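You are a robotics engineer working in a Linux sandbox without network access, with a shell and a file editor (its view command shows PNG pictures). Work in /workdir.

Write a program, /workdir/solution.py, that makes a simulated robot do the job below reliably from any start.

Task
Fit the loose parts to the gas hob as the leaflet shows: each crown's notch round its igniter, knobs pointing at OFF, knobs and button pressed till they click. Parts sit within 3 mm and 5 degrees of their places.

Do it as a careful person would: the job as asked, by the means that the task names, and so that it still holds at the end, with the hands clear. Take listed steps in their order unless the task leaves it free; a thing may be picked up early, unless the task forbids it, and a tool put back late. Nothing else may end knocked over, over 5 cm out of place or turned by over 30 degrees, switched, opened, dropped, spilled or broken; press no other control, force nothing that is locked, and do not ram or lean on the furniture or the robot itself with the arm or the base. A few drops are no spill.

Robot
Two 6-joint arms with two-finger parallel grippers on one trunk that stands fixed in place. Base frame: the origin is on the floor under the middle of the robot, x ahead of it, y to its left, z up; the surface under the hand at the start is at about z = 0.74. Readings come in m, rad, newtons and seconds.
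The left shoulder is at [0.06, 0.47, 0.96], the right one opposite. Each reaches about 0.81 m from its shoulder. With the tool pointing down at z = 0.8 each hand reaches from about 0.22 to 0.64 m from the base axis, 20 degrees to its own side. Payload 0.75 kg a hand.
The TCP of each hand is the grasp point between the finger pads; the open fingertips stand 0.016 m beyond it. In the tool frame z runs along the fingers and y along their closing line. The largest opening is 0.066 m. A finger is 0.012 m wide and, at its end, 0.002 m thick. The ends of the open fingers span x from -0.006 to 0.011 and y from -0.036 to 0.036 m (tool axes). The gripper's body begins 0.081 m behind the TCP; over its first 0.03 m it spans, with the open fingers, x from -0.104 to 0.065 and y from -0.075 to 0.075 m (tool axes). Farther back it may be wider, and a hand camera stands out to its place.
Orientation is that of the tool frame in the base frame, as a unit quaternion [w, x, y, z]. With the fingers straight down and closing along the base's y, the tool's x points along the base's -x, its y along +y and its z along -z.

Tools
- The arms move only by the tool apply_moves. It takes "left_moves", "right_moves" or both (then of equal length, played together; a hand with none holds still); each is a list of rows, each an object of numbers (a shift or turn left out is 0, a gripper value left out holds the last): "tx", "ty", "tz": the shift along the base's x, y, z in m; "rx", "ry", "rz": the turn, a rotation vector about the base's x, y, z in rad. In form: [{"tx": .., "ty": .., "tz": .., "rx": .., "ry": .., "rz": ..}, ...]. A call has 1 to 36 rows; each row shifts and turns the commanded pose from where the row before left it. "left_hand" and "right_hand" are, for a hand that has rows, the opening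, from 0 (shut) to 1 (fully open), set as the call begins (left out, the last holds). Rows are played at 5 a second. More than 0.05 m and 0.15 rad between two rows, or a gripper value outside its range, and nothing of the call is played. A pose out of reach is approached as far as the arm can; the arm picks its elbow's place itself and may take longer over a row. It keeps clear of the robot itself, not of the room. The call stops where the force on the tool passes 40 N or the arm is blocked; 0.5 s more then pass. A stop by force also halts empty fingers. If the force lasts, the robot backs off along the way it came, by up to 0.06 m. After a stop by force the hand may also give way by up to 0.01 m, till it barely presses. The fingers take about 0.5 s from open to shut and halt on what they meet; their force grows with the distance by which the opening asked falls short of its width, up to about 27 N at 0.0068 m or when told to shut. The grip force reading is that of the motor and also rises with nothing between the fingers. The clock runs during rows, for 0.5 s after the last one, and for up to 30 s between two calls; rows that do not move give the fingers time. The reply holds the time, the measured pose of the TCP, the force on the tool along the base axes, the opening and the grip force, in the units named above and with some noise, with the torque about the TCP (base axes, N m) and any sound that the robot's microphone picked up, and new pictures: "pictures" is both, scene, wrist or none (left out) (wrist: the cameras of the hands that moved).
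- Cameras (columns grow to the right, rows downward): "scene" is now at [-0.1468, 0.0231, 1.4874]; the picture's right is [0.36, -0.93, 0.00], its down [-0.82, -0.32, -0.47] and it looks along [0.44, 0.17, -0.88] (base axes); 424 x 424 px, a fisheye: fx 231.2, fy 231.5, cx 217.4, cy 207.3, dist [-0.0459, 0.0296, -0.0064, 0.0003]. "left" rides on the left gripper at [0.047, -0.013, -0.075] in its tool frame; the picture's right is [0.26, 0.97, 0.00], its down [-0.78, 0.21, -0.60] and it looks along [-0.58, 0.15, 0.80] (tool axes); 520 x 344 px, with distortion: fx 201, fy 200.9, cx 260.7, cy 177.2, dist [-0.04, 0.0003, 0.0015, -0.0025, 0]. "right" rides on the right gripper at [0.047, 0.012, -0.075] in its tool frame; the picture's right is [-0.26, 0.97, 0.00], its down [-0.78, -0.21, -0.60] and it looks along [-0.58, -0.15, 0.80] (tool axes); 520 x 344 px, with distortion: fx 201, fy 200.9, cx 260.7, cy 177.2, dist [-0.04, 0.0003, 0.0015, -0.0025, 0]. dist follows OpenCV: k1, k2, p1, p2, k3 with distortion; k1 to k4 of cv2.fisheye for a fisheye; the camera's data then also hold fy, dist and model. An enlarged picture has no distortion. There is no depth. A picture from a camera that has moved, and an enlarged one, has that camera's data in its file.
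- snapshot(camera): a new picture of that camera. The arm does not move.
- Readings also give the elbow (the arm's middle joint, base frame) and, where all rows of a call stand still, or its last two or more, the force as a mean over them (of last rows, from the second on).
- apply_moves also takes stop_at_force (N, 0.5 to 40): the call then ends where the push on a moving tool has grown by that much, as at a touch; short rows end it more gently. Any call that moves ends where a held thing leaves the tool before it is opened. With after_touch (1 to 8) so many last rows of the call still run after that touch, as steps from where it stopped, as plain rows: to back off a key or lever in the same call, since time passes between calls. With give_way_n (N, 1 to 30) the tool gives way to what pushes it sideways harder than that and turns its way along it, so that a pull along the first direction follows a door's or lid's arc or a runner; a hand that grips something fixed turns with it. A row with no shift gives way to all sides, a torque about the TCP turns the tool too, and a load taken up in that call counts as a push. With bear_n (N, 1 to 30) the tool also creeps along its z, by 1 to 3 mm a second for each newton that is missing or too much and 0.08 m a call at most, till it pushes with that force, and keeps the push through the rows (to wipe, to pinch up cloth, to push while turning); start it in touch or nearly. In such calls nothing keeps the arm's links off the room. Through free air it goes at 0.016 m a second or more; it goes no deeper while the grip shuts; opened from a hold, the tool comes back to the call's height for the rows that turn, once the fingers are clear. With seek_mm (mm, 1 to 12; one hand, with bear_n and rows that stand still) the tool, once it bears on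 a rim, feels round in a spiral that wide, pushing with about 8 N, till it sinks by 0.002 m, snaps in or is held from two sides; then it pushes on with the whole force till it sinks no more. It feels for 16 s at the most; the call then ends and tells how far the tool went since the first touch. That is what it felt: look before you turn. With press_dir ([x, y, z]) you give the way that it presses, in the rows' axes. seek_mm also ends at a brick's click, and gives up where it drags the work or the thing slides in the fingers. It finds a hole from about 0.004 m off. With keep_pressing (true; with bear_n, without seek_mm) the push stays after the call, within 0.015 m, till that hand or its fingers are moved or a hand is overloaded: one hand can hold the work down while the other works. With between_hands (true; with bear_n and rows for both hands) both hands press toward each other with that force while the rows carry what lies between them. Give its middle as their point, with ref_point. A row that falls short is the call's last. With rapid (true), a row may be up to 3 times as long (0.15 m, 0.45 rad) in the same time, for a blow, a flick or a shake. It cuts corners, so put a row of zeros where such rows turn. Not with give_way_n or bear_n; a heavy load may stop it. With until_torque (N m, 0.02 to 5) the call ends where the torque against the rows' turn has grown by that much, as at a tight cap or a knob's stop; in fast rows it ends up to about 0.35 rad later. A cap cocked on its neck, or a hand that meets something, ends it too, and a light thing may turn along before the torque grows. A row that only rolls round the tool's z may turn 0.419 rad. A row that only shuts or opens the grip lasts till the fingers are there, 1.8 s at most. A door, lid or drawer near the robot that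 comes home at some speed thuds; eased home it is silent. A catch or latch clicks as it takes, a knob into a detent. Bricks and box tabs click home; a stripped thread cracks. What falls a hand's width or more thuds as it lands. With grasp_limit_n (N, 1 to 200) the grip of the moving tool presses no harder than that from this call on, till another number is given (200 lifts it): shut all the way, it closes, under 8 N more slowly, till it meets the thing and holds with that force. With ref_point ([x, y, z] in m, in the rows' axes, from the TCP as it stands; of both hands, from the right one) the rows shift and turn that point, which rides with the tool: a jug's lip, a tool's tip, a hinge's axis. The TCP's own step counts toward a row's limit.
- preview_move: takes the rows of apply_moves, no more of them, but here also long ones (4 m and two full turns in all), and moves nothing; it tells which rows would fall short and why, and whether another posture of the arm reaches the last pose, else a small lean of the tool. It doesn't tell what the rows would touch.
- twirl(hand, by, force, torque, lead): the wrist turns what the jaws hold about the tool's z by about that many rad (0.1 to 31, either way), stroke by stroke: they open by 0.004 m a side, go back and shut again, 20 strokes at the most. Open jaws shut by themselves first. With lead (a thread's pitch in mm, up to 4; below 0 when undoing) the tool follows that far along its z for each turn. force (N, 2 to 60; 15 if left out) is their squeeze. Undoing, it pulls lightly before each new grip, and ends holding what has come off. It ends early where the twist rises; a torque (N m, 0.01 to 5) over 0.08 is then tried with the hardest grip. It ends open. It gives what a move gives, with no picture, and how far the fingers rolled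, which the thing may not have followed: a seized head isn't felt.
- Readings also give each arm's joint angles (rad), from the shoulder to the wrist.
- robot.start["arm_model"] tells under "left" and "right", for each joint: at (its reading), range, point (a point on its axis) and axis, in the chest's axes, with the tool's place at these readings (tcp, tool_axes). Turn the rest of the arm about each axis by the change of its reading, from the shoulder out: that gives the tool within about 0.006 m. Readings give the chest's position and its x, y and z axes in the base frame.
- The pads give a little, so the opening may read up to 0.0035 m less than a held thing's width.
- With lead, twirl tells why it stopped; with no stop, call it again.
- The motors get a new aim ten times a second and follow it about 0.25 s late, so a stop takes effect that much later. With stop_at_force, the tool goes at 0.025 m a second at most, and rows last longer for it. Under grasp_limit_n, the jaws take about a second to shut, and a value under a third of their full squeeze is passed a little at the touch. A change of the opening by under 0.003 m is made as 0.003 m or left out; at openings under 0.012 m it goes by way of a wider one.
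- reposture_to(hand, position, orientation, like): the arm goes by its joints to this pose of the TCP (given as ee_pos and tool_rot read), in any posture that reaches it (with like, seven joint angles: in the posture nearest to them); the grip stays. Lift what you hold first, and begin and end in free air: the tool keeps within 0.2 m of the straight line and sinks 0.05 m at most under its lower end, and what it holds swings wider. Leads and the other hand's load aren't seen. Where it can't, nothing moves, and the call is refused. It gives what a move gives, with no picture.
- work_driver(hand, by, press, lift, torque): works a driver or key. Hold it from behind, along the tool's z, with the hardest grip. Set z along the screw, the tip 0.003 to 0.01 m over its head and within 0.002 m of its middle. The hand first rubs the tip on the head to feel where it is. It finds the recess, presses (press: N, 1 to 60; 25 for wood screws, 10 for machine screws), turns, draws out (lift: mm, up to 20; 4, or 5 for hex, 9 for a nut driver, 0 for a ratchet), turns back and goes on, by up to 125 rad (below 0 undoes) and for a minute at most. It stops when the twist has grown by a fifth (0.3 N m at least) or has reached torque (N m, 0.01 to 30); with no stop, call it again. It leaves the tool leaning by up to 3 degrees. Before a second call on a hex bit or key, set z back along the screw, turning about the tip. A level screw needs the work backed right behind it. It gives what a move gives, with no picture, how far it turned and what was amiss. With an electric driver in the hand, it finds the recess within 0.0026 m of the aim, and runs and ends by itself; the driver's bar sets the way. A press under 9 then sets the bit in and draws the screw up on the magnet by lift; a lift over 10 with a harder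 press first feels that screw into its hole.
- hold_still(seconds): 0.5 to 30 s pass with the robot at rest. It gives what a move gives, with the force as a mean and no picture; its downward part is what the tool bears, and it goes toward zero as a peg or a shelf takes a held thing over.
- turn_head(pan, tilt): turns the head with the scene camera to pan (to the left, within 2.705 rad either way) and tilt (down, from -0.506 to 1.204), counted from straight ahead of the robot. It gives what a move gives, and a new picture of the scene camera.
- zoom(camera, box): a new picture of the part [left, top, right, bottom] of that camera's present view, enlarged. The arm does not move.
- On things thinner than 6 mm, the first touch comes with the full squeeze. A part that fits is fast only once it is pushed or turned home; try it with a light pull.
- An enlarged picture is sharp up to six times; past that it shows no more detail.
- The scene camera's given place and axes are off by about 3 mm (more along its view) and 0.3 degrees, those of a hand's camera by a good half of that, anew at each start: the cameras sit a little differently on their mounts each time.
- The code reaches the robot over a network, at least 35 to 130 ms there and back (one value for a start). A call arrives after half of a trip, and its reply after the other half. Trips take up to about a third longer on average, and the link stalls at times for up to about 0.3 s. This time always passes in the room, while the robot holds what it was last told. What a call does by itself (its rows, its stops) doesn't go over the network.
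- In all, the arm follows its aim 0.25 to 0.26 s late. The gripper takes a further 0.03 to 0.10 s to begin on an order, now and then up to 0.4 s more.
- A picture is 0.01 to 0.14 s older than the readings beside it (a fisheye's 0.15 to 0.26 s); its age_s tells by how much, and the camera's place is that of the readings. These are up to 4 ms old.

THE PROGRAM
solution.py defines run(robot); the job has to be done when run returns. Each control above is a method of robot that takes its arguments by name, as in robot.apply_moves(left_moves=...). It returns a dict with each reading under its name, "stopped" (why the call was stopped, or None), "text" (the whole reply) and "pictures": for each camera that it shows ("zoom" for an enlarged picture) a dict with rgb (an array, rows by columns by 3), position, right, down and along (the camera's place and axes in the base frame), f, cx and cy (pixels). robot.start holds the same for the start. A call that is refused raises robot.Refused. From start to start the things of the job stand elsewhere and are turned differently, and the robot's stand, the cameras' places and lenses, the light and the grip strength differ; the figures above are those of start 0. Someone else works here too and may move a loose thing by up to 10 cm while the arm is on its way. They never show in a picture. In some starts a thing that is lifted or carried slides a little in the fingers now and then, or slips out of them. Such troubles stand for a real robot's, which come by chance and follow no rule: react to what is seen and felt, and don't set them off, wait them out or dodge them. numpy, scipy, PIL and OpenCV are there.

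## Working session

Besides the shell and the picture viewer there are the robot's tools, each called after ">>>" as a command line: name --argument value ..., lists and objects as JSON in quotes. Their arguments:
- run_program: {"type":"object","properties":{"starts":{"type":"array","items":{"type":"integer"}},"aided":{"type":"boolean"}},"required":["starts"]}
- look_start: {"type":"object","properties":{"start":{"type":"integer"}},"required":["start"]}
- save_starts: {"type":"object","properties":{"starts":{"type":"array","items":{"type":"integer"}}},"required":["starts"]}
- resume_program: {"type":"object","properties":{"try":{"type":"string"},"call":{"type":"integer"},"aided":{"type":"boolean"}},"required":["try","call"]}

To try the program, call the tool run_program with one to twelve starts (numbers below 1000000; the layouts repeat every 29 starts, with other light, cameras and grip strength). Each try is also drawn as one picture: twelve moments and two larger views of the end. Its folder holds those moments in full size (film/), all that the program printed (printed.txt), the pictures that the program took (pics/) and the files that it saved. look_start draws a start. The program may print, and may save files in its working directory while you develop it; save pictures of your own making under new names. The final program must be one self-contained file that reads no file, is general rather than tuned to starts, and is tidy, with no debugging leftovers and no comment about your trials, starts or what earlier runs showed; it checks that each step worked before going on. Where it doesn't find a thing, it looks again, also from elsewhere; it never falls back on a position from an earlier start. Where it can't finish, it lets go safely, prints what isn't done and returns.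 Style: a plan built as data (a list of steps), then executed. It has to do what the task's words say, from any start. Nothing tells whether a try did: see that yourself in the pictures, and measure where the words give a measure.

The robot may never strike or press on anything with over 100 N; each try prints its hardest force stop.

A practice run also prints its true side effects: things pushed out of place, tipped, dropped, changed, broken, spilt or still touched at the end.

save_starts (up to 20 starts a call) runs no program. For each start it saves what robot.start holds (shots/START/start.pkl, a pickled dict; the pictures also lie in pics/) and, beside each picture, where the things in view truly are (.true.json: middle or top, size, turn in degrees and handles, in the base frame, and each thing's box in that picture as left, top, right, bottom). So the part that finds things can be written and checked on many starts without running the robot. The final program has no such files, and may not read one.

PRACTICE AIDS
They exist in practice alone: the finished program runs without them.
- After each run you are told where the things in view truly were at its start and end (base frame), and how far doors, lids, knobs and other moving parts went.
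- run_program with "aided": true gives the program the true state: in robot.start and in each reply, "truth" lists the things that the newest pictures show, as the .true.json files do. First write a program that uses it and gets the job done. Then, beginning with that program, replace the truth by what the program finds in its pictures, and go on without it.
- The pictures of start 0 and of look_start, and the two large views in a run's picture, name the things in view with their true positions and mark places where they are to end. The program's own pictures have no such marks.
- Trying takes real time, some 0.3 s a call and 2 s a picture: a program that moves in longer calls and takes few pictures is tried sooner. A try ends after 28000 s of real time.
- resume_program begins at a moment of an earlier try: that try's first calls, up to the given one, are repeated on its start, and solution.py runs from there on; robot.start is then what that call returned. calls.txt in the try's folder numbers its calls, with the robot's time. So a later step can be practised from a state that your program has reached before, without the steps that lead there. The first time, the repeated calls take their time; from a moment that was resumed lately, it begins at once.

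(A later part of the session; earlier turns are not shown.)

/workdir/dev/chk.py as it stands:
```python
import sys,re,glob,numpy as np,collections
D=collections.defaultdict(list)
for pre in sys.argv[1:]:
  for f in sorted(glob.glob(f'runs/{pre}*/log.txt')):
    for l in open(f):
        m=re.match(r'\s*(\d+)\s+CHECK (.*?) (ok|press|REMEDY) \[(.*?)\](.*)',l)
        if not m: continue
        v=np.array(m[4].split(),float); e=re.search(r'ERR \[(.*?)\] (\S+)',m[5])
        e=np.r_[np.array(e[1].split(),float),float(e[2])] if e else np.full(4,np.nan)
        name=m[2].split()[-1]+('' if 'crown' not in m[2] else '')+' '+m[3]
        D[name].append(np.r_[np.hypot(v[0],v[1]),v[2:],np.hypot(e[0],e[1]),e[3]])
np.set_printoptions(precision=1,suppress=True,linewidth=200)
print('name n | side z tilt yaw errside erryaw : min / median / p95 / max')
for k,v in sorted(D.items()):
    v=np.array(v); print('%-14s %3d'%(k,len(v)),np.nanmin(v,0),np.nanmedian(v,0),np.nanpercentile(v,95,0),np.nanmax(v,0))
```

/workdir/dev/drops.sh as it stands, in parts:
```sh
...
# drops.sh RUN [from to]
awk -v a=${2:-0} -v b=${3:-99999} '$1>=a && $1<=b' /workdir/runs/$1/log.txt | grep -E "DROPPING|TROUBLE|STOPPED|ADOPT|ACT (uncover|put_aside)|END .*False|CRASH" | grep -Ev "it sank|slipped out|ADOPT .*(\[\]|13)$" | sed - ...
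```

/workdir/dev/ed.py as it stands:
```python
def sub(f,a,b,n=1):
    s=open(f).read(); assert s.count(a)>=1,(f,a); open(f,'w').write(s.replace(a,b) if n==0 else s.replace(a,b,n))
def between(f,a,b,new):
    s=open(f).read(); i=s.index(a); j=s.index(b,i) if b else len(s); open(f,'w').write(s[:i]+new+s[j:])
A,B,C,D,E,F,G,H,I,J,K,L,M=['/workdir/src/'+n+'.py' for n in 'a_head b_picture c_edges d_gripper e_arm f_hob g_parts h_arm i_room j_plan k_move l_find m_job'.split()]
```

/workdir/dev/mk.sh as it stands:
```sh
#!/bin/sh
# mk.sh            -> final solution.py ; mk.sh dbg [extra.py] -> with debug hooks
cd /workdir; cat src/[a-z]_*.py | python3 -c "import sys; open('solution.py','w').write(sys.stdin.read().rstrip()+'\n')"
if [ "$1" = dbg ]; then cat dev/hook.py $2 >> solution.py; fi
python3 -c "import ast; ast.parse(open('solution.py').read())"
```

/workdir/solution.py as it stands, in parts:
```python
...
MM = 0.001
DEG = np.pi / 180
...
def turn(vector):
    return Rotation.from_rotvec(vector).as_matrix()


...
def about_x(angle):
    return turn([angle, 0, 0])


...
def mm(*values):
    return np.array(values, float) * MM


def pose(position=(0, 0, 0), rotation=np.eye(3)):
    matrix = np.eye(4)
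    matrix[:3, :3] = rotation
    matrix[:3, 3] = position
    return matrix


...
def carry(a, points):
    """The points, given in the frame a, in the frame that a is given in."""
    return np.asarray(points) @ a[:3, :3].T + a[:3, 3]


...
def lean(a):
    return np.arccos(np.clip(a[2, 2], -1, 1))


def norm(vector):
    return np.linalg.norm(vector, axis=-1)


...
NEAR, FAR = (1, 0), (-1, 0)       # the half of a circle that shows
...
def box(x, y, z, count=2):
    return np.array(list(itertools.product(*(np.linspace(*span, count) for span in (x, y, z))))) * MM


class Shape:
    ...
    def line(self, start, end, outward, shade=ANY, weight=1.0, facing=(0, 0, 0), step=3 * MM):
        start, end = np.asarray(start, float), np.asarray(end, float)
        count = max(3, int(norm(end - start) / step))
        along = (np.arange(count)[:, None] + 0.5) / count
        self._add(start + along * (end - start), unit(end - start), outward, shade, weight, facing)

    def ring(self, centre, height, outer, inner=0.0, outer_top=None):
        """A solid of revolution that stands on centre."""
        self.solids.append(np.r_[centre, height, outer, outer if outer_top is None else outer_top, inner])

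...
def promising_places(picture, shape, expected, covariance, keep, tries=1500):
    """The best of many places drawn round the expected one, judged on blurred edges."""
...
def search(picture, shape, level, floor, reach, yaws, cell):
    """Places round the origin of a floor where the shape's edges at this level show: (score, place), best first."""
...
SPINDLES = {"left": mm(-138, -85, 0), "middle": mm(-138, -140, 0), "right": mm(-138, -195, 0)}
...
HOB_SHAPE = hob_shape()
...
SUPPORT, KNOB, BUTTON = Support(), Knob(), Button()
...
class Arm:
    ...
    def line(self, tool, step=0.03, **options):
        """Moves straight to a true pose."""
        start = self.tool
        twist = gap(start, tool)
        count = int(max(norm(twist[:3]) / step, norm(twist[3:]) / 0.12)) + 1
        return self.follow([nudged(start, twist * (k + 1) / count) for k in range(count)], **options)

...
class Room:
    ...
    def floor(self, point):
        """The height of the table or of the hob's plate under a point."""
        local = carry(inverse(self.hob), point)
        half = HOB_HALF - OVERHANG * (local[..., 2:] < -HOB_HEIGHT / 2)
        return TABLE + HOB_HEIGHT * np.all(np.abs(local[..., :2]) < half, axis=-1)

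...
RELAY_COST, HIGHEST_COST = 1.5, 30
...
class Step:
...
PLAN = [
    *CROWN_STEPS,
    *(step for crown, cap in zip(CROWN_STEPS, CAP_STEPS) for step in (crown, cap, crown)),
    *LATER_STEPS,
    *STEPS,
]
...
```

```bash
cd /workdir; cat runs/035_start*/printed.txt | head; grep -E "TROUBLE|STOPPED|REMEDY|ACT (twist|uncover|put_aside|drag)|INSERTED .* False|CRASH" runs/035_start*/log.txt | grep -v "sank and\|held thing left" | sed -E 's/runs.035_start//; s/.log.txt//; s/ +/ /g; s/\(the readings.*//' | cut -c1-130; grep -c SEEK runs/035_start*/log.txt | sed 's/.*://' | xargs; python dev/chk.py 035
```

```text
74: 126 INSERTED front crown False [1.7 0.3 4.0 2.0 -9.9 -1.6]
74: 328 TROUBLE the medium cap isn't where it was
74: 756 STOPPED apply_moves stopped in row 7 (left hand): the force on the tool passed its limit at 45 N 
75: 183 TROUBLE the medium cap isn't where it was
75: 259 CHECK front crown REMEDY [0.5 -0.1 0.6 0.0 -4.2] 
75: 262 CHECK front crown REMEDY [-0.2 -0.2 0.6 0.1 -4.4] 
75: 262 ACT twist
75: 355 CHECK rear right crown REMEDY [-0.1 -0.2 -0.1 0.2 -2.3] 
75: 358 CHECK rear right crown REMEDY [0.1 0.1 0.2 0.1 -2.3] 
75: 358 ACT twist
75: 608 CHECK left knob REMEDY [0.0 -0.0 -0.2 0.3 7.9] 
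75: 611 CHECK left knob REMEDY [0.0 -0.3 -0.9 0.7 7.6] 
75: 611 ACT twist
77: 40 TROUBLE the medium crown isn't where it was
78: 80 TROUBLE the small crown isn't where it was
78: 126 INSERTED front crown False [10.5 2.0 6.0 0.0 0.2 3.4]
78: 156 CHECK front crown REMEDY [0.0 0.5 1.0 0.2 3.3] 
78: 159 CHECK front crown REMEDY [-0.1 1.9 0.2 0.1 3.0] 
78: 159 ACT twist
78: 187 CHECK front crown REMEDY [0.4 0.2 1.0 0.2 5.0] 
78: 190 CHECK front crown REMEDY [0.3 1.4 0.5 0.1 4.9] 
78: 190 ACT twist
78: 749 CHECK middle knob REMEDY [0.6 -0.3 0.1 0.4 -2.4] 
78: 752 CHECK middle knob REMEDY [0.3 -0.4 -0.2 0.2 -2.5] 
78: 752 ACT twist
79: 610 CHECK left knob REMEDY [0.4 -0.1 0.1 0.1 5.3] 
79: 613 CHECK left knob REMEDY [0.0 -0.3 -0.2 0.2 5.3] 
79: 613 ACT twist
79: 793 CHECK right knob REMEDY [1.0 0.4 -0.0 0.2 -3.8] 
79: 796 CHECK right knob REMEDY [0.2 0.1 0.1 0.2 -4.0] 
79: 796 ACT twist
80: 406 CHECK rear right crown REMEDY [-0.4 1.5 -0.5 0.5 -2.5] 
80: 409 CHECK rear right crown REMEDY [1.2 0.4 -0.8 0.2 -2.6] 
80: 409 ACT twist
81: 39 TROUBLE the medium crown isn't where it was
81: 270 INSERTED rear left cap False [1.4 -3.1 3.6 -7.4 -4.6 -1.3]
81: 653 CHECK middle knob REMEDY [0.4 0.4 0.0 0.1 -6.1] 
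81: 657 CHECK middle knob REMEDY [-0.6 1.0 1.0 0.4 -6.1] 
81: 657 ACT twist
81: 746 CHECK right knob REMEDY [0.2 -0.1 0.7 0.4 3.1] 
81: 749 CHECK right knob REMEDY [-0.5 0.1 0.8 0.3 3.0] 
81: 749 ACT twist
83: 289 CHECK rear right crown REMEDY [1.4 0.3 -0.4 0.1 -4.4] 
83: 292 CHECK rear right crown REMEDY [1.0 0.8 -0.0 0.2 -4.2] 
83: 292 ACT twist
83: 549 STOPPED apply_moves stopped in row 6 (left hand): the force on the tool passed its limit at 44 N 
84: 186 CHECK rear right crown REMEDY [1.2 0.6 0.2 0.1 4.9] 
84: 189 CHECK rear right crown REMEDY [1.0 0.8 -0.1 0.2 5.1] 
84: 189 ACT twist
84: 214 CHECK rear left crown REMEDY [0.3 0.6 0.2 0.1 4.8] 
84: 217 CHECK rear left crown REMEDY [0.0 0.8 0.1 0.2 5.0] 
84: 217 ACT twist
84: 383 CHECK rear right crown REMEDY [0.5 -0.6 -0.7 0.1 -14.3] 
84: 386 CHECK rear right crown REMEDY [0.5 0.1 -0.1 0.1 -13.6] 
84: 386 ACT twist
84: 509 TROUBLE the part slipped out of the fingers
84: 510 TROUBLE the pan support isn't where it was
84: 837 CHECK right knob REMEDY [0.6 0.4 0.0 0.1 2.4] 
84: 840 CHECK right knob REMEDY [0.2 0.2 -0.5 0.2 2.1] 
84: 840 ACT twist
85: 695 INSERTED right knob False [0.5 0.4 9.3 4.3 -3.2 2.8]
85: 721 CHECK right knob REMEDY [0.4 0.3 -1.3 0.5 3.8] 
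85: 724 CHECK right knob REMEDY [1.6 3.2 -1.8 0.8 3.7] 
85: 724 ACT twist
2 0 1 2 5 1 1 3 2 1 2 3
name n | side z tilt yaw errside erryaw : min / median / p95 / max
button ok       24 [ 0.1 -2.   0.1  0.   nan  nan] [ 0.2 -1.4  0.3  0.   nan  nan] [ 0.4 -1.   0.4  0.   nan  nan] [ 0.5 -0.6  0.5  0.   nan  nan]
button press    12 [ 0.1 -1.   0.2  0.   nan  nan] [ 0.5 -0.2  0.3  0.   nan  nan] [0.5 0.3 0.6 0.  nan nan] [0.5 0.4 0.7 0.  nan nan]
cap ok          72 [ 0.1 -1.8  0.   0.   nan  nan] [ 1.  -0.9  0.3  0.   nan  nan] [ 1.9 -0.5  0.6  0.   nan  nan] [2.4 0.4 0.6 0.  nan nan]
crown REMEDY    18 [  0.1  -0.8   0.  -14.3   nan   nan] [ 0.8  0.2  0.1 -2.3  nan  nan] [1.6 1.  0.2 5.  nan nan] [1.9 1.  0.5 5.1 nan nan]
crown ok       144 [ 0.1 -1.3  0.  -1.4  nan  nan] [ 1.1  0.   0.1 -0.1  nan  nan] [1.8 0.9 0.3 0.7 nan nan] [2.1 1.2 0.8 1.3 nan nan]
knob REMEDY     16 [ 0.  -1.8  0.1 -6.1  nan  nan] [0.5 0.  0.2 2.7 nan nan] [1.8 0.9 0.7 7.7 nan nan] [3.6 1.  0.8 7.9 nan nan]
knob ok         72 [ 0.1 -2.7  0.  -2.1  nan  nan] [ 0.4 -1.1  0.2  0.   nan  nan] [ 0.8 -0.6  0.4  2.2  nan  nan] [ 0.9 -0.5  0.6  2.6  nan  nan]
knob press      36 [ 0.1 -1.3  0.  -1.2  nan  nan] [ 0.5  0.2  0.2 -0.1  nan  nan] [0.8 0.5 0.4 1.5 nan nan] [1.2 0.8 0.5 2.  nan nan]
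support ok      72 [ 0.3 -0.4  0.  -0.6  nan  nan] [1.9 0.7 0.1 0.  nan nan] [2.7 1.1 0.2 0.3 nan nan] [3.  1.4 0.4 0.4 nan nan]/workdir/dev/chk.py:15: RuntimeWarning: All-NaN slice encountered
  v=np.array(v); print('%-14s %3d'%(k,len(v)),np.nanmin(v,0),np.nanmedian(v,0),np.nanpercentile(v,95,0),np.nanmax(v,0))
numpy/lib/_nanfunctions_impl.py:1617: RuntimeWarning: All-NaN slice encountered
  return fnb._ureduce(a,
```

```bash
cd /workdir; sh dev/mk.sh; awk 'length>120{print FILENAME": "FNR": "length}' src/*.py; python - <<'EOF'
import ast,re,collections
src=open('/workdir/solution.py').read(); tree=ast.parse(src)
defs=set()
for n in ast.walk(tree):
    if isinstance(n,(ast.FunctionDef,ast.ClassDef)): defs.add(n.name)
    if isinstance(n,ast.Name) and isinstance(n.ctx,ast.Store): defs.add(n.id)
    if isinstance(n,ast.Attribute) and isinstance(n.ctx,ast.Store): defs.add(n.attr)
    if isinstance(n,ast.arg): defs.add(n.arg)
    if isinstance(n,ast.alias): defs.add(n.asname or n.name)
uses=collections.Counter()
for n in ast.walk(tree):
    if isinstance(n,ast.Name) and isinstance(n.ctx,ast.Load): uses[n.id]+=1
    if isinstance(n,ast.Attribute) and isinstance(n.ctx,ast.Load): uses[n.attr]+=1
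print([d for d in defs if not uses[d]])
# unused locals / args per function
for f in ast.walk(tree):
    if isinstance(f,ast.FunctionDef):
        st={n.id for n in ast.walk(f) if isinstance(n,ast.Name) and isinstance(n.ctx,ast.Store)}|{a.arg for a in f.args.args}
        ld={n.id for n in ast.walk(f) if isinstance(n,ast.Name) and isinstance(n.ctx,ast.Load)}
        u=st-ld-{'_','self'}
        if u: print(f.name,f.lineno,u)
EOF
cat src/b_picture.py src/c_edges.py src/f_hob.py
```

```text
src/g_parts.py: 138: 122
src/g_parts.py: 164: 123
src/g_parts.py: 191: 122
src/g_parts.py: 327: 123
src/g_parts.py: 391: 124
src/i_room.py: 90: 125
src/i_room.py: 237: 122
src/i_room.py: 240: 126
src/j_plan.py: 36: 121
['run', '_', 'about_x']
span 676 {'grasp'}
is_there 726 {'picture'}
looks_right 730 {'picture'}
looks_right 773 {'picture', 'marked'}
looks_right 791 {'marked'}
looks_right 879 {'marked'}
looks_right 899 {'marked'}
looks_right 922 {'picture', 'marked'}
# --------------------------------------------------------------- pictures

class Picture:
    """A picture with its lens and the place of its camera as reported."""

    def __init__(self, data):
        self.rgb = np.asarray(data["rgb"])
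        self.size = np.array(self.rgb.shape[1::-1])
        self.focal = np.array([data["f"], data.get("fy", data["f"])])
        self.centre = np.array([data["cx"], data["cy"]])
        self.lens = data.get("model")
        self.dist = np.asarray(data.get("dist", ()), float)
        u, _, v = np.linalg.svd(np.c_[data["right"], data["down"], data["along"]])
        self.camera = pose(data["position"], u @ v)
        self.hidden = np.zeros(self.rgb.shape[:2], bool)
        self._blurred = {}

    def pixels(self, points):
        """Where points, given in the camera's frame, show; those far to the side stay just out of the picture."""
        widest = 20 if self.lens == "fisheye" else 2.4
        flat = points[..., :2] / np.maximum(points[..., 2:], norm(points[..., :2])[..., None] / widest + 1e-6)
        r2 = np.sum(flat ** 2, axis=-1, keepdims=True)
        if self.lens == "fisheye":
            radius = np.sqrt(r2) + 1e-12
            angle = np.arctan(radius)
            flat = flat * angle / radius * np.polyval([*self.dist[::-1], 1], angle ** 2)
        elif self.lens:
            k1, k2, p1, p2, k3 = self.dist
            flat = (flat * np.polyval([k3, k2, k1, 1], r2) + r2 * [p2, p1]
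                    + 2 * flat * (flat @ [p2, p1])[..., None])
        return self.centre + self.focal * flat

    def shows(self, pixels, margin=2):
        inside = np.all((pixels >= margin) & (pixels <= self.size - 1 - margin), axis=-1)
        column, row = np.moveaxis(np.clip(np.rint(pixels), 0, self.size - 1).astype(int), -1, 0)
        return inside & ~self.hidden[row, column]

    def locate(self, points):
        """Where points of the room show."""
        return self.pixels(carry(inverse(self.camera), points))

    def expect(self, place, doubt):
        """A place of the room and the doubt about it, in the camera's frame."""
        axes = both_axes(self.camera[:3, :3].T)
        return inverse(self.camera) @ place, axes @ doubt @ axes.T

    def frame(self, points, margin):
        """The box of the picture that holds these points of the room, or None."""
        pixels = self.locate(points)
        low = np.maximum(pixels.min(axis=0) - margin, 0)
        high = np.minimum(pixels.max(axis=0) + margin, self.size)
        return [int(v) for v in (*low, *high)] if np.all(high - low > 20) else None

    def cover(self, blocks, place):
        """Marks as hidden the convex blocks that stand at this place in the camera's frame."""
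        mask = np.zeros(self.hidden.shape, np.uint8)
        for block in blocks:
            pixels = np.clip(self.pixels(carry(place, block)), -5000, 5000)
            cv2.fillConvexPoly(mask, cv2.convexHull(np.int32(np.rint(pixels))), 1)
        width = 2 * int(1.5 + self.focal[0] / 200) + 1
        self.hidden = self.hidden | (cv2.dilate(mask, np.ones((width, width), np.uint8)) > 0)

    def blurred(self, sigma):
        """Log brightness and two colour differences, smoothed."""
        if sigma not in self._blurred:
            light = np.log(cv2.GaussianBlur(self.rgb.astype(np.float32), (0, 0), sigma) + 25)
            mix = np.float32([[0.3, 0.5, 0.2], [0.7, 0, -0.7], [0.4, -0.8, 0.4]])
            self._blurred[sigma] = light @ mix.T
        return self._blurred[sigma]

    def sample(self, pixels, sigma=0.8):
        """blurred() at a two-dimensional array of pixels."""
        where = np.float32(pixels)
        return cv2.remap(self.blurred(sigma), where[..., 0], where[..., 1],
                         cv2.INTER_LINEAR, borderMode=cv2.BORDER_REPLICATE)


# ------------------------------------------------------------ edge models

DARK, LIGHT, ANY = 1, -1, 0
NEAR, FAR = (1, 0), (-1, 0)       # the half of a circle that shows


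def drum(radius, bottom, top):
    """The corners of a block that holds an upright cylinder."""
    angles = np.arange(16) * np.pi / 8
    return np.array([[radius * np.cos(a), radius * np.sin(a), z] for z in (bottom, top) for a in angles]) * MM


def box(x, y, z, count=2):
    return np.array(list(itertools.product(*(np.linspace(*span, count) for span in (x, y, z))))) * MM


class Shape:
    """Edges that can be seen, and the solids that can hide them.

    Each edge point has a tangent and an outward direction; its shade tells
    whether the inner side is the darker one, the lighter one, or either.
    """

    def __init__(self):
        self.rows = np.zeros((0, 14))
        self.solids = []

    def _add(self, points, tangents, outward, shade, weight, facing):
        count = len(points)
        columns = [points, tangents, outward, facing, [shade], [weight]]
        block = np.hstack([np.broadcast_to(c, (count, np.shape(c)[-1])) for c in columns])
        self.rows = np.vstack([self.rows, block])

    def circle(self, centre, radius, shade=ANY, weight=1.0, facing=(0, 0), arc=(0, 2 * np.pi), step=3 * MM):
        """A level circle; it shows only where the direction facing (outward, upward) is turned to the camera."""
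        count = max(16, int((arc[1] - arc[0]) * radius / step))
        angles = arc[0] + (np.arange(count) + 0.5) * (arc[1] - arc[0]) / count
        outward = np.c_[np.cos(angles), np.sin(angles), 0 * angles]
        facing = facing[0] * outward + facing[1] * UP
        self._add(centre + radius * outward, np.cross(UP, outward), outward, shade, weight, facing)

    def line(self, start, end, outward, shade=ANY, weight=1.0, facing=(0, 0, 0), step=3 * MM):
        start, end = np.asarray(start, float), np.asarray(end, float)
        count = max(3, int(norm(end - start) / step))
        along = (np.arange(count)[:, None] + 0.5) / count
        self._add(start + along * (end - start), unit(end - start), outward, shade, weight, facing)

    def ring(self, centre, height, outer, inner=0.0, outer_top=None):
        """A solid of revolution that stands on centre."""
        self.solids.append(np.r_[centre, height, outer, outer if outer_top is None else outer_top, inner])

    def include(self, other, place, edges=True):
        """Adds another shape that stands upright at this place."""
        if edges:
            rows = other.rows.copy()
            rows[:, :3] = carry(place, rows[:, :3])
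            for k in (3, 6, 9):
                rows[:, k:k + 3] = rows[:, k:k + 3] @ place[:3, :3].T
            self.rows = np.vstack([self.rows, rows])
        self.solids += [np.r_[carry(place, s[:3]), s[3:]] for s in other.solids]

    def hides(self, points, eye, margin=-0.3 * MM):
        """Which points lie behind a solid, seen from the eye."""
        hidden = np.zeros(len(points), bool)
        rays = eye - points
        rise = np.where(np.abs(rays[:, 2]) < 1e-6, 1e-6, rays[:, 2])
        for x, y, z, height, outer, outer_top, inner in self.solids:
            level = np.linspace(-margin, height + margin, 7)[:, None]
            share = (z + level - points[:, 2]) / rise
            radius = norm(points[:, :2] + share[..., None] * rays[:, :2] - [x, y])
            limit = outer + (outer_top - outer) * level / height + margin
            inside = (radius < limit) & (radius > (inner - margin if inner else -1))
            hidden |= np.any(inside & (share > 0) & (share < 1), axis=0)
        return hidden

    def seen_from(self, eye):
        rows = self.rows
        rows = rows[np.sum(rows[:, 9:12] * (eye - rows[:, :3]), axis=1) >= 0]
        return rows[~self.hides(rows[:, :3], eye)]


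@dataclass
class Fit:
    """A shape's pose in a camera's frame, and how well the picture bears it out."""
    place: np.ndarray
    covariance: np.ndarray
    matched: float
    count: float


def project_edges(picture, rows, place):
    """Pixels and outward picture normals of the edge points."""
    points = carry(place, rows[:, :3])
    pixels = picture.pixels(points)
    tangents = picture.pixels(points + 1e-4 * rows[:, 3:6] @ place[:3, :3].T) - pixels
    outward = picture.pixels(points + 1e-4 * rows[:, 6:9] @ place[:3, :3].T) - pixels
    normals = unit(np.c_[tangents[:, 1], -tangents[:, 0]])
    normals *= np.where(np.sum(normals * outward, axis=1) < 0, -1, 1)[:, None]
    return points, pixels, normals


def visible_edges(picture, shape, place):
    rows = shape.seen_from(inverse(place)[:3, 3])
    points = carry(place, rows[:, :3])
    return rows[(points[:, 2] > 0.02) & picture.shows(picture.pixels(points))]


def contrast(change, shade):
    """How much a change of colour across an edge looks like that edge."""
    whole = norm(change)
    return np.where(shade == ANY, whole, np.where(change[..., 0] * shade > 0, whole, 0))


def find_edges(picture, pixels, normals, shade, reach):
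    """The offset along each normal of the best edge within reach, and its strength."""
    sigma = 0.8 if reach < 5 else 1.3
    step = 0.5 if reach < 5 else 1.0
    offsets = np.arange(-np.ceil(reach / step) - 2, np.ceil(reach / step) + 3) * step
    tangents = np.c_[-normals[:, 1], normals[:, 0]]
    across = pixels[:, None] + offsets[:, None] * normals[:, None]
    profile = sum(picture.sample(across + k * tangents[:, None], sigma) for k in (-1.5, 0, 1.5)) / 3
    strength = contrast((profile[:, 2:] - profile[:, :-2]) * sigma / step, shade[:, None])
    left, middle, right = strength[:, :-2], strength[:, 1:-1], strength[:, 2:]
    offsets = offsets[2:-2]
    peaks = (middle >= left) & (middle > right) & picture.shows(across[:, 2:-2], 1)
    merit = np.where(peaks, np.sqrt(middle) * np.exp(-0.5 * (offsets / reach) ** 2), 0)
    best = np.arange(len(pixels)), np.argmax(merit, axis=1)
    bend = np.minimum(left[best] - 2 * middle[best] + right[best], -1e-9)
    fine = np.clip(0.5 * (left[best] - right[best]) / bend, -0.5, 0.5)
    return offsets[best[1]] + fine * step, np.where(merit[best] > 0, middle[best], 0)


def edge_equations(picture, shape, place, reach):
    """Per edge point: how a twist of the place moves it, its miss, and its weight."""
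    rows = visible_edges(picture, shape, place)
    if len(rows) == 0:
        return np.zeros((0, 6)), np.zeros(0), np.zeros(0), np.zeros(0)
    points, pixels, normals = project_edges(picture, rows, place)
    miss, strength = find_edges(picture, pixels, normals, rows[:, 12], reach)
    slope = np.stack([np.sum((picture.pixels(points + 1e-5 * axis) - pixels) * normals, axis=1) / 1e-5
                      for axis in np.eye(3)], axis=1)
    jacobian = np.c_[slope, np.cross(points - place[:3, 3], slope)]
    return jacobian, miss, np.clip((strength - 0.015) / 0.05, 0, 1) * rows[:, 13], rows[:, 13]


def refine(pictures, shape, place, expected, covariance, reaches):
    """Pulls the shape onto the edges of pictures that one camera took from one place."""
    stiffness = np.linalg.inv(covariance)
    for reach in reaches:
        parts = [edge_equations(picture, shape, place, reach) for picture in pictures]
        jacobian, miss, weight, worth = (np.concatenate(p) for p in zip(*parts))
        offset, twist = gap(expected, place), np.zeros(6)
        for scale in (reach / 2, reach / 3, reach / 4):
            trust = weight / (1 + ((miss - jacobian @ twist) / scale) ** 2) ** 2 / (3 * scale) ** 2
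            information = stiffness + jacobian.T @ (trust[:, None] * jacobian)
            twist = np.linalg.solve(information, jacobian.T @ (trust * miss) - stiffness @ offset)
        place = nudged(place, twist)
    count = np.sum(weight * np.exp(-0.5 * ((miss - jacobian @ twist) / 0.8) ** 2))
    return Fit(place, np.linalg.inv(information), count / max(worth.sum(), 1e-9), count)


def promising_places(picture, shape, expected, covariance, keep, tries=1500):
    """The best of many places drawn round the expected one, judged on blurred edges."""
    rows = visible_edges(picture, shape, expected)
    if len(rows) < 8:
        return []
    rows = rows[np.linspace(0, len(rows) - 1, min(len(rows), 200)).astype(int)]
    points, _, normals = project_edges(picture, rows, expected)
    arms = points - expected[:3, 3]
    draws = np.random.default_rng(0).standard_normal((tries, 6)) * 1.2
    twists = draws @ np.linalg.cholesky(covariance).T
    turns = Rotation.from_rotvec(twists[:, 3:]).as_matrix()
    pixels = picture.pixels(arms @ turns.transpose(0, 2, 1) + expected[:3, 3] + twists[:, None, :3])
    width = float(np.clip(np.rint(np.median(np.std(pixels, axis=0)) / 6), 1, 4))
    change = (picture.sample(pixels + width * normals, width)
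              - picture.sample(pixels - width * normals, width))
    merit = np.tanh(contrast(change, rows[:, 12]) / 0.2) * picture.shows(pixels) @ rows[:, 13]
    chosen = []
    for k in np.argsort(-merit)[:100]:
        if all(np.mean(norm(pixels[k] - pixels[j])) > 3 * width for j in chosen):
            chosen.append(k)
    return [nudged(expected, twists[k]) for k in chosen[:keep]]


def merit_of(fit, expected, covariance):
    offset = gap(expected, fit.place)
    return fit.count - 0.5 * offset @ np.linalg.solve(covariance, offset)


def fit_shape(pictures, shape, expected, covariance, keep=4, start=None):
    """The best fit near the expected place; the search is made in the first picture."""
    def best(starts, reaches):
        fits = [refine(pictures[:1], shape, s, expected, covariance, reaches) for s in starts]
        return max(fits, key=lambda fit: merit_of(fit, expected, covariance)).place

    starts = [expected if start is None else start]
    starts += promising_places(pictures[0], shape, expected, covariance, keep) if keep else []
    place = best(starts, (10, 7, 5, 3, 2))
    # A chamfer has two edges side by side, so the right ones may lie a little nearer or farther.
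    place = best([shifted(place, place[:3, 3] * share) for share in (0, -0.04, -0.02, 0.02, 0.04)], (3, 2, 2))
    return refine(pictures, shape, place, expected, covariance, (4, 3, 2, 2, 1.5, 1.5))


def search(picture, shape, level, floor, reach, yaws, cell):
    """Places round the origin of a floor where the shape's edges at this level show: (score, place), best first."""
    rows = shape.rows[np.abs(shape.rows[:, 2] - level) < 5 * MM]
    extent = int(norm(rows[:, :2]).max() / cell) + 2
    steps = np.arange(-int(reach / cell) - extent, int(reach / cell) + extent + 1) * cell
    plane = carry(floor, np.stack(np.broadcast_arrays(steps[:, None], steps, level), axis=-1))
    pixels = picture.locate(plane)
    footprint = np.median(norm(np.diff(pixels, axis=0)))
    view = picture.sample(pixels, max(0.8, round(0.5 * footprint)))
    along_x, along_y = np.gradient(cv2.GaussianBlur(view, (0, 0), 0.7), axis=(0, 1))
    slope = (along_x + 1j * along_y) ** 2
    direction = slope.sum(axis=2) / (np.abs(slope).sum(axis=2) + 0.025 ** 2)
    direction *= picture.shows(pixels) & ((plane - picture.camera[:3, 3]) @ picture.camera[:3, 2] > 0.02)
    scores = []
    for yaw in yaws:
        spots = (rows[:, 0] + 1j * rows[:, 1]) * np.exp(1j * yaw) / cell + extent * (1 + 1j)
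        normals = (rows[:, 4] - 1j * rows[:, 3]) * np.exp(1j * yaw)
        kernel = np.zeros((2 * extent + 1,) * 2, complex)
        np.add.at(kernel, (np.rint(spots.real).astype(int), np.rint(spots.imag).astype(int)),
                  rows[:, 13] * normals ** 2 / rows[:, 13].sum())
        score = sum(cv2.filter2D(np.float32(part(direction)), -1, np.float32(part(kernel)))
                    for part in (np.real, np.imag))
        scores.append(score[extent:-extent, extent:-extent])
    best, which = np.max(scores, axis=0), np.argmax(scores, axis=0)
    peaks = np.argwhere((best == ndimage.maximum_filter(best, 9)) & (best > 0.1))
    found = [(best[i, j], floor @ pose([steps[i + extent], steps[j + extent], 0], about_z(yaws[which[i, j]])))
             for i, j in peaks]
    return sorted(found, key=lambda item: -item[0])


# ---------------------------------------------------------------- the hob
# Its frame lies in the middle of the plate's top, with x toward the back.

TABLE = 0.74
HOB_HEIGHT = 45.5 * MM
HOB_HALF = np.array([184.6, 239.6]) * MM
OVERHANG = 20 * MM        # of the plate over the body
BASE_HEIGHT = 7.4 * MM
SOCKET_SPAN = 49.5 * MM


@dataclass(frozen=True, eq=False)
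class Burner:
    name: str
    size: str
    centre: np.ndarray
    outer: float
    bore: float
    igniter: float


BURNERS = [
    Burner("rear left", "medium", mm(88, 145, 0), *mm(39.5, 20.7, 33)),
    Burner("front", "small", mm(-88, 60, 0), *mm(32.6, 13.8, 26)),
    Burner("rear right", "medium", mm(88, -135, 0), *mm(39.5, 20.7, 33)),
]
SPINDLES = {"left": mm(-138, -85, 0), "middle": mm(-138, -140, 0), "right": mm(-138, -195, 0)}
SPARK_STEM = mm(-55, -195, 0)


def hob_shape():
    shape = Shape()
    for burner in BURNERS:
        centre = burner.centre
        shape.circle(centre + mm(0, 0, 6.9), burner.outer, ANY, 0.5, facing=FAR)
        shape.circle(centre + mm(0, 0, 5.4), burner.bore, DARK, facing=NEAR, step=2 * MM)
        shape.circle(centre + mm(0, 0, -0.7), burner.bore + 0.2 * MM, DARK, step=2 * MM)
        shape.ring(centre, BASE_HEIGHT, burner.outer, burner.bore)
        shape.ring(centre + [-burner.igniter, 0, BASE_HEIGHT], *mm(16, 3))
        for side in itertools.product((1, -1), (1, -1), (0,)):
            socket = centre + SOCKET_SPAN * np.array(side)
            shape.circle(socket + mm(0, 0, 3.2), 9.3 * MM, DARK, facing=FAR)
            shape.circle(socket, 9.15 * MM, DARK, facing=NEAR)
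    for centre in [*SPINDLES.values(), SPARK_STEM]:
        shape.circle(centre + mm(0, 0, 2.2), 10.8 * MM, DARK, facing=FAR, step=2 * MM)
        shape.circle(centre, 10.95 * MM, DARK, facing=NEAR, step=2 * MM)
        shape.ring(centre, *mm(20, 4))
    for centre in SPINDLES.values():
        shape.circle(centre + mm(24, 0, 0), 2 * MM, DARK, 0.5)
    corners = np.c_[HOB_HALF * [[1, 1], [-1, 1], [-1, -1], [1, -1]], np.full(4, -1.8 * MM)]
    for start, end in zip(corners, np.roll(corners, -1, axis=0)):
        outward = unit(np.cross(end - start, UP))
        shape.line(start, end, outward, ANY, 0.5, facing=-outward, step=8 * MM)
    return shape


def hob_posts():
    """What stands up from the plate: x, y, radius and height."""
    posts = [np.r_[centre[:2], mm(4, 15)] for centre in [*SPINDLES.values(), SPARK_STEM]]
    for burner in BURNERS:
        posts.append(np.r_[burner.centre[:2], burner.outer, BASE_HEIGHT])
        posts.append(np.r_[burner.centre[:2] - [burner.igniter, 0], mm(4, 25)])
    return posts


HOB_SHAPE = hob_shape()
```

```bash
cd /workdir; grep -n "edges=\|start=\|about_x\|\.ring(\|include(" src/*.py | cut -c1-150; for x in "g_parts 138" "g_parts 164" "g_parts 191" "g_parts 327" "g_parts 391" "i_room 90" "i_room 237" "i_room 240" "j_plan 36"; do set -- $x; sed -n "$2p" src/$1.py; done; grep -n "about_x" dev/hook.py dev/x_*.py dev/vf.py dev/t41.py| head -3
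```

```text
src/a_head.py:37:def about_x(angle):
src/c_edges.py:52:    def include(self, other, place, edges=True):
src/c_edges.py:190:def fit_shape(pictures, shape, expected, covariance, keep=4, start=None):
src/f_hob.py:38:        shape.ring(centre, BASE_HEIGHT, burner.outer, burner.bore)
src/f_hob.py:39:        shape.ring(centre + [-burner.igniter, 0, BASE_HEIGHT], *mm(16, 3))
src/f_hob.py:47:        shape.ring(centre, *mm(20, 4))
src/g_parts.py:38:            shape.include(edges, np.eye(4))
src/g_parts.py:133:        self.outline.ring(mm(0, 0, 7), *mm(15, body - 0.5, body - 12.5))
src/g_parts.py:142:            self.trim.include(port, pose(rotation=about_z(angle)))
src/g_parts.py:190:            self.mark.include(bar, place)
src/g_parts.py:269:        self.outline.include(proper.underside, lie)
src/g_parts.py:325:        self.outline.include(self.plan, np.eye(4))
            self.mark.line(axes @ mm(body + 1, 0, 11.5), axes @ mm(body + 6.5, 0, 9.4), -side * axes[:, 1], step=0.7 * MM)
        for size, z, facing in [(radius - 15, 0, (0, 0)), (radius - 15, 6, NEAR), (radius, 6, (0, 0)), (radius, 10, NEAR)]:
            self.blocks += [carry(place, box((22, 74), (-3, 3), (37, 46))), carry(place, box((63, 74), (-4, 4), (0, 46)))]
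            self.plan.line(mm(side * half, 2 - radius, radius), mm(side * half, radius - 2, radius), [side, 0, 0], step=MM)
    found = [item for floor in floors for item in search(picture, kind.plan, kind.level, floor, reach, kind.headings, cell)]
        sunk = carry(part.place, corners)[:, 2].min() < self.floor(part.place[:3, 3]) - 8 * MM and lean(part.place) < 8 * DEG
    onward = RELAY_COST + np.min([(lays[arm] + tips[arm].min(axis=0)).min(axis=1, keepdims=True) for arm in arms], axis=0)
        for stance, goals, costs in ((kind.next_stance, places @ kind.tipped, tips[arm]), (kind, places, lays[arm] + onward)):
    *(Step(f"{name} knob", KNOB, pose(centre + mm(0, 0, 3.3)), *mm(10.5, 20, 3.5)) for name, centre in SPINDLES.items()),
dev/x_topple.py:45:    tool = pose([0.4, 0.47, 1.0], about_x(0.3) @ DOWN); x, y, z, w = Rotation.from_matrix(tool[:3, :3]).as_quat()
```

```bash
cd /workdir; python - <<'EOF'
exec(open('dev/ed.py').read())
sub(A,'''def about_x(angle):
    return turn([angle, 0, 0])


''','')
between(C,'    def ring(','    def seen_from','''    def ring(self, centre, height, outer, inner=0.0):
        """A solid or hollow cylinder that stands on centre."""
        self.solids.append(np.r_[centre, height, outer, inner])

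    def include(self, other, place):
        """Adds the edges and solids of another shape, given in the frame of this place."""
        rows = other.rows.copy()
        rows[:, :3] = carry(place, rows[:, :3])
        for k in (3, 6, 9):
            rows[:, k:k + 3] = rows[:, k:k + 3] @ place[:3, :3].T
        self.rows = np.vstack([self.rows, rows])
        self.solids += [np.r_[carry(place, s[:3]), s[3:]] for s in other.solids]

    def hides(self, points, eye, margin=-0.3 * MM):
        """Which points lie behind a solid, seen from the eye."""
        hidden = np.zeros(len(points), bool)
        rays = eye - points
        rise = np.where(np.abs(rays[:, 2]) < 1e-6, 1e-6, rays[:, 2])
        for x, y, z, height, outer, inner in self.solids:
            level = np.linspace(-margin, height + margin, 7)[:, None]
            share = (z + level - points[:, 2]) / rise
            radius = norm(points[:, :2] + share[..., None] * rays[:, :2] - [x, y])
            inside = (radius < outer + margin) & (radius > (inner - margin if inner else -1))
            hidden |= np.any(inside & (share > 0) & (share < 1), axis=0)
        return hidden

''')
sub(C,'keep=4, start=None):','keep=4):')
sub(C,'''    starts = [expected if start is None else start]
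    starts += promising_places(pictures[0], shape, expected, covariance, keep) if keep else []
''','''    starts = [expected] + (promising_places(pictures[0], shape, expected, covariance, keep) if keep else [])
''')
sub(C,'''    Each edge point has a tangent and an outward direction; its shade tells
    whether the inner side is the darker one, the lighter one, or either.
''','''    A row holds an edge point, its tangent, its outward direction, the side from which it shows,
    its shade (whether the inner side is the darker one, the lighter one, or either) and its weight.
''')
sub(G,'''            self.mark.line(axes @ mm(body + 1, 0, 11.5), axes @ mm(body + 6.5, 0, 9.4), -side * axes[:, 1], step=0.7 * MM)
''','''            inner, outer = axes @ mm(body + 1, 0, 11.5), axes @ mm(body + 6.5, 0, 9.4)
            self.mark.line(inner, outer, -side * axes[:, 1], step=0.7 * MM)
''')
sub(G,'''        for size, z, facing in [(radius - 15, 0, (0, 0)), (radius - 15, 6, NEAR), (radius, 6, (0, 0)), (radius, 10, NEAR)]:
''','''        for size, z, facing in [(radius - 15, 0, (0, 0)), (radius - 15, 6, NEAR),
                                (radius, 6, (0, 0)), (radius, 10, NEAR)]:
''')
sub(G,'''            self.blocks += [carry(place, box((22, 74), (-3, 3), (37, 46))), carry(place, box((63, 74), (-4, 4), (0, 46)))]
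''','''            self.blocks.append(carry(place, box((22, 74), (-3, 3), (37, 46))))
            self.blocks.append(carry(place, box((63, 74), (-4, 4), (0, 46))))
''')
sub(G,'''            self.plan.line(mm(side * half, 2 - radius, radius), mm(side * half, radius - 2, radius), [side, 0, 0], step=MM)
''','''            start, end = (mm(side * half, across, radius) for across in (2 - radius, radius - 2))
            self.plan.line(start, end, [side, 0, 0], step=MM)
''')
sub(G,'''    found = [item for floor in floors for item in search(picture, kind.plan, kind.level, floor, reach, kind.headings, cell)]
''','''    found = [item for floor in floors
             for item in search(picture, kind.plan, kind.level, floor, reach, kind.headings, cell)]
''')
sub(I,'''        sunk = carry(part.place, corners)[:, 2].min() < self.floor(part.place[:3, 3]) - 8 * MM and lean(part.place) < 8 * DEG
''','''        lowest = carry(part.place, corners)[:, 2].min()
        sunk = lowest < self.floor(part.place[:3, 3]) - 8 * MM and lean(part.place) < 8 * DEG
''')
sub(I,'''    onward = RELAY_COST + np.min([(lays[arm] + tips[arm].min(axis=0)).min(axis=1, keepdims=True) for arm in arms], axis=0)
''','''    onward = np.min([(lays[arm] + tips[arm].min(axis=0)).min(axis=1, keepdims=True) for arm in arms], axis=0)
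''')
sub(I,'''        for stance, goals, costs in ((kind.next_stance, places @ kind.tipped, tips[arm]), (kind, places, lays[arm] + onward)):
''','''        for stance, goals, costs in ((kind.next_stance, places @ kind.tipped, tips[arm]),
                                     (kind, places, lays[arm] + RELAY_COST + onward)):
''')
sub(J,'''    *(Step(f"{name} knob", KNOB, pose(centre + mm(0, 0, 3.3)), *mm(10.5, 20, 3.5)) for name, centre in SPINDLES.items()),
''','''    *(Step(f"{name} knob", KNOB, pose(centre + mm(0, 0, 3.3)), *mm(10.5, 20, 3.5))
      for name, centre in SPINDLES.items()),
''')
EOF
awk 'length>120{print FILENAME": "FNR": "length}' src/*.py; sh dev/mk.sh dbg; python -c "
import runpy; g=runpy.run_path('/workdir/src/../solution.py') if False else None"; python - <<'EOF'
exec(open('/workdir/dev/lib.py').read()); print(len(PLAN), len(HOB_SHAPE.rows))
EOF
rm -f log.txt fits.pkl scans.pkl
```

```text
32 1560
```

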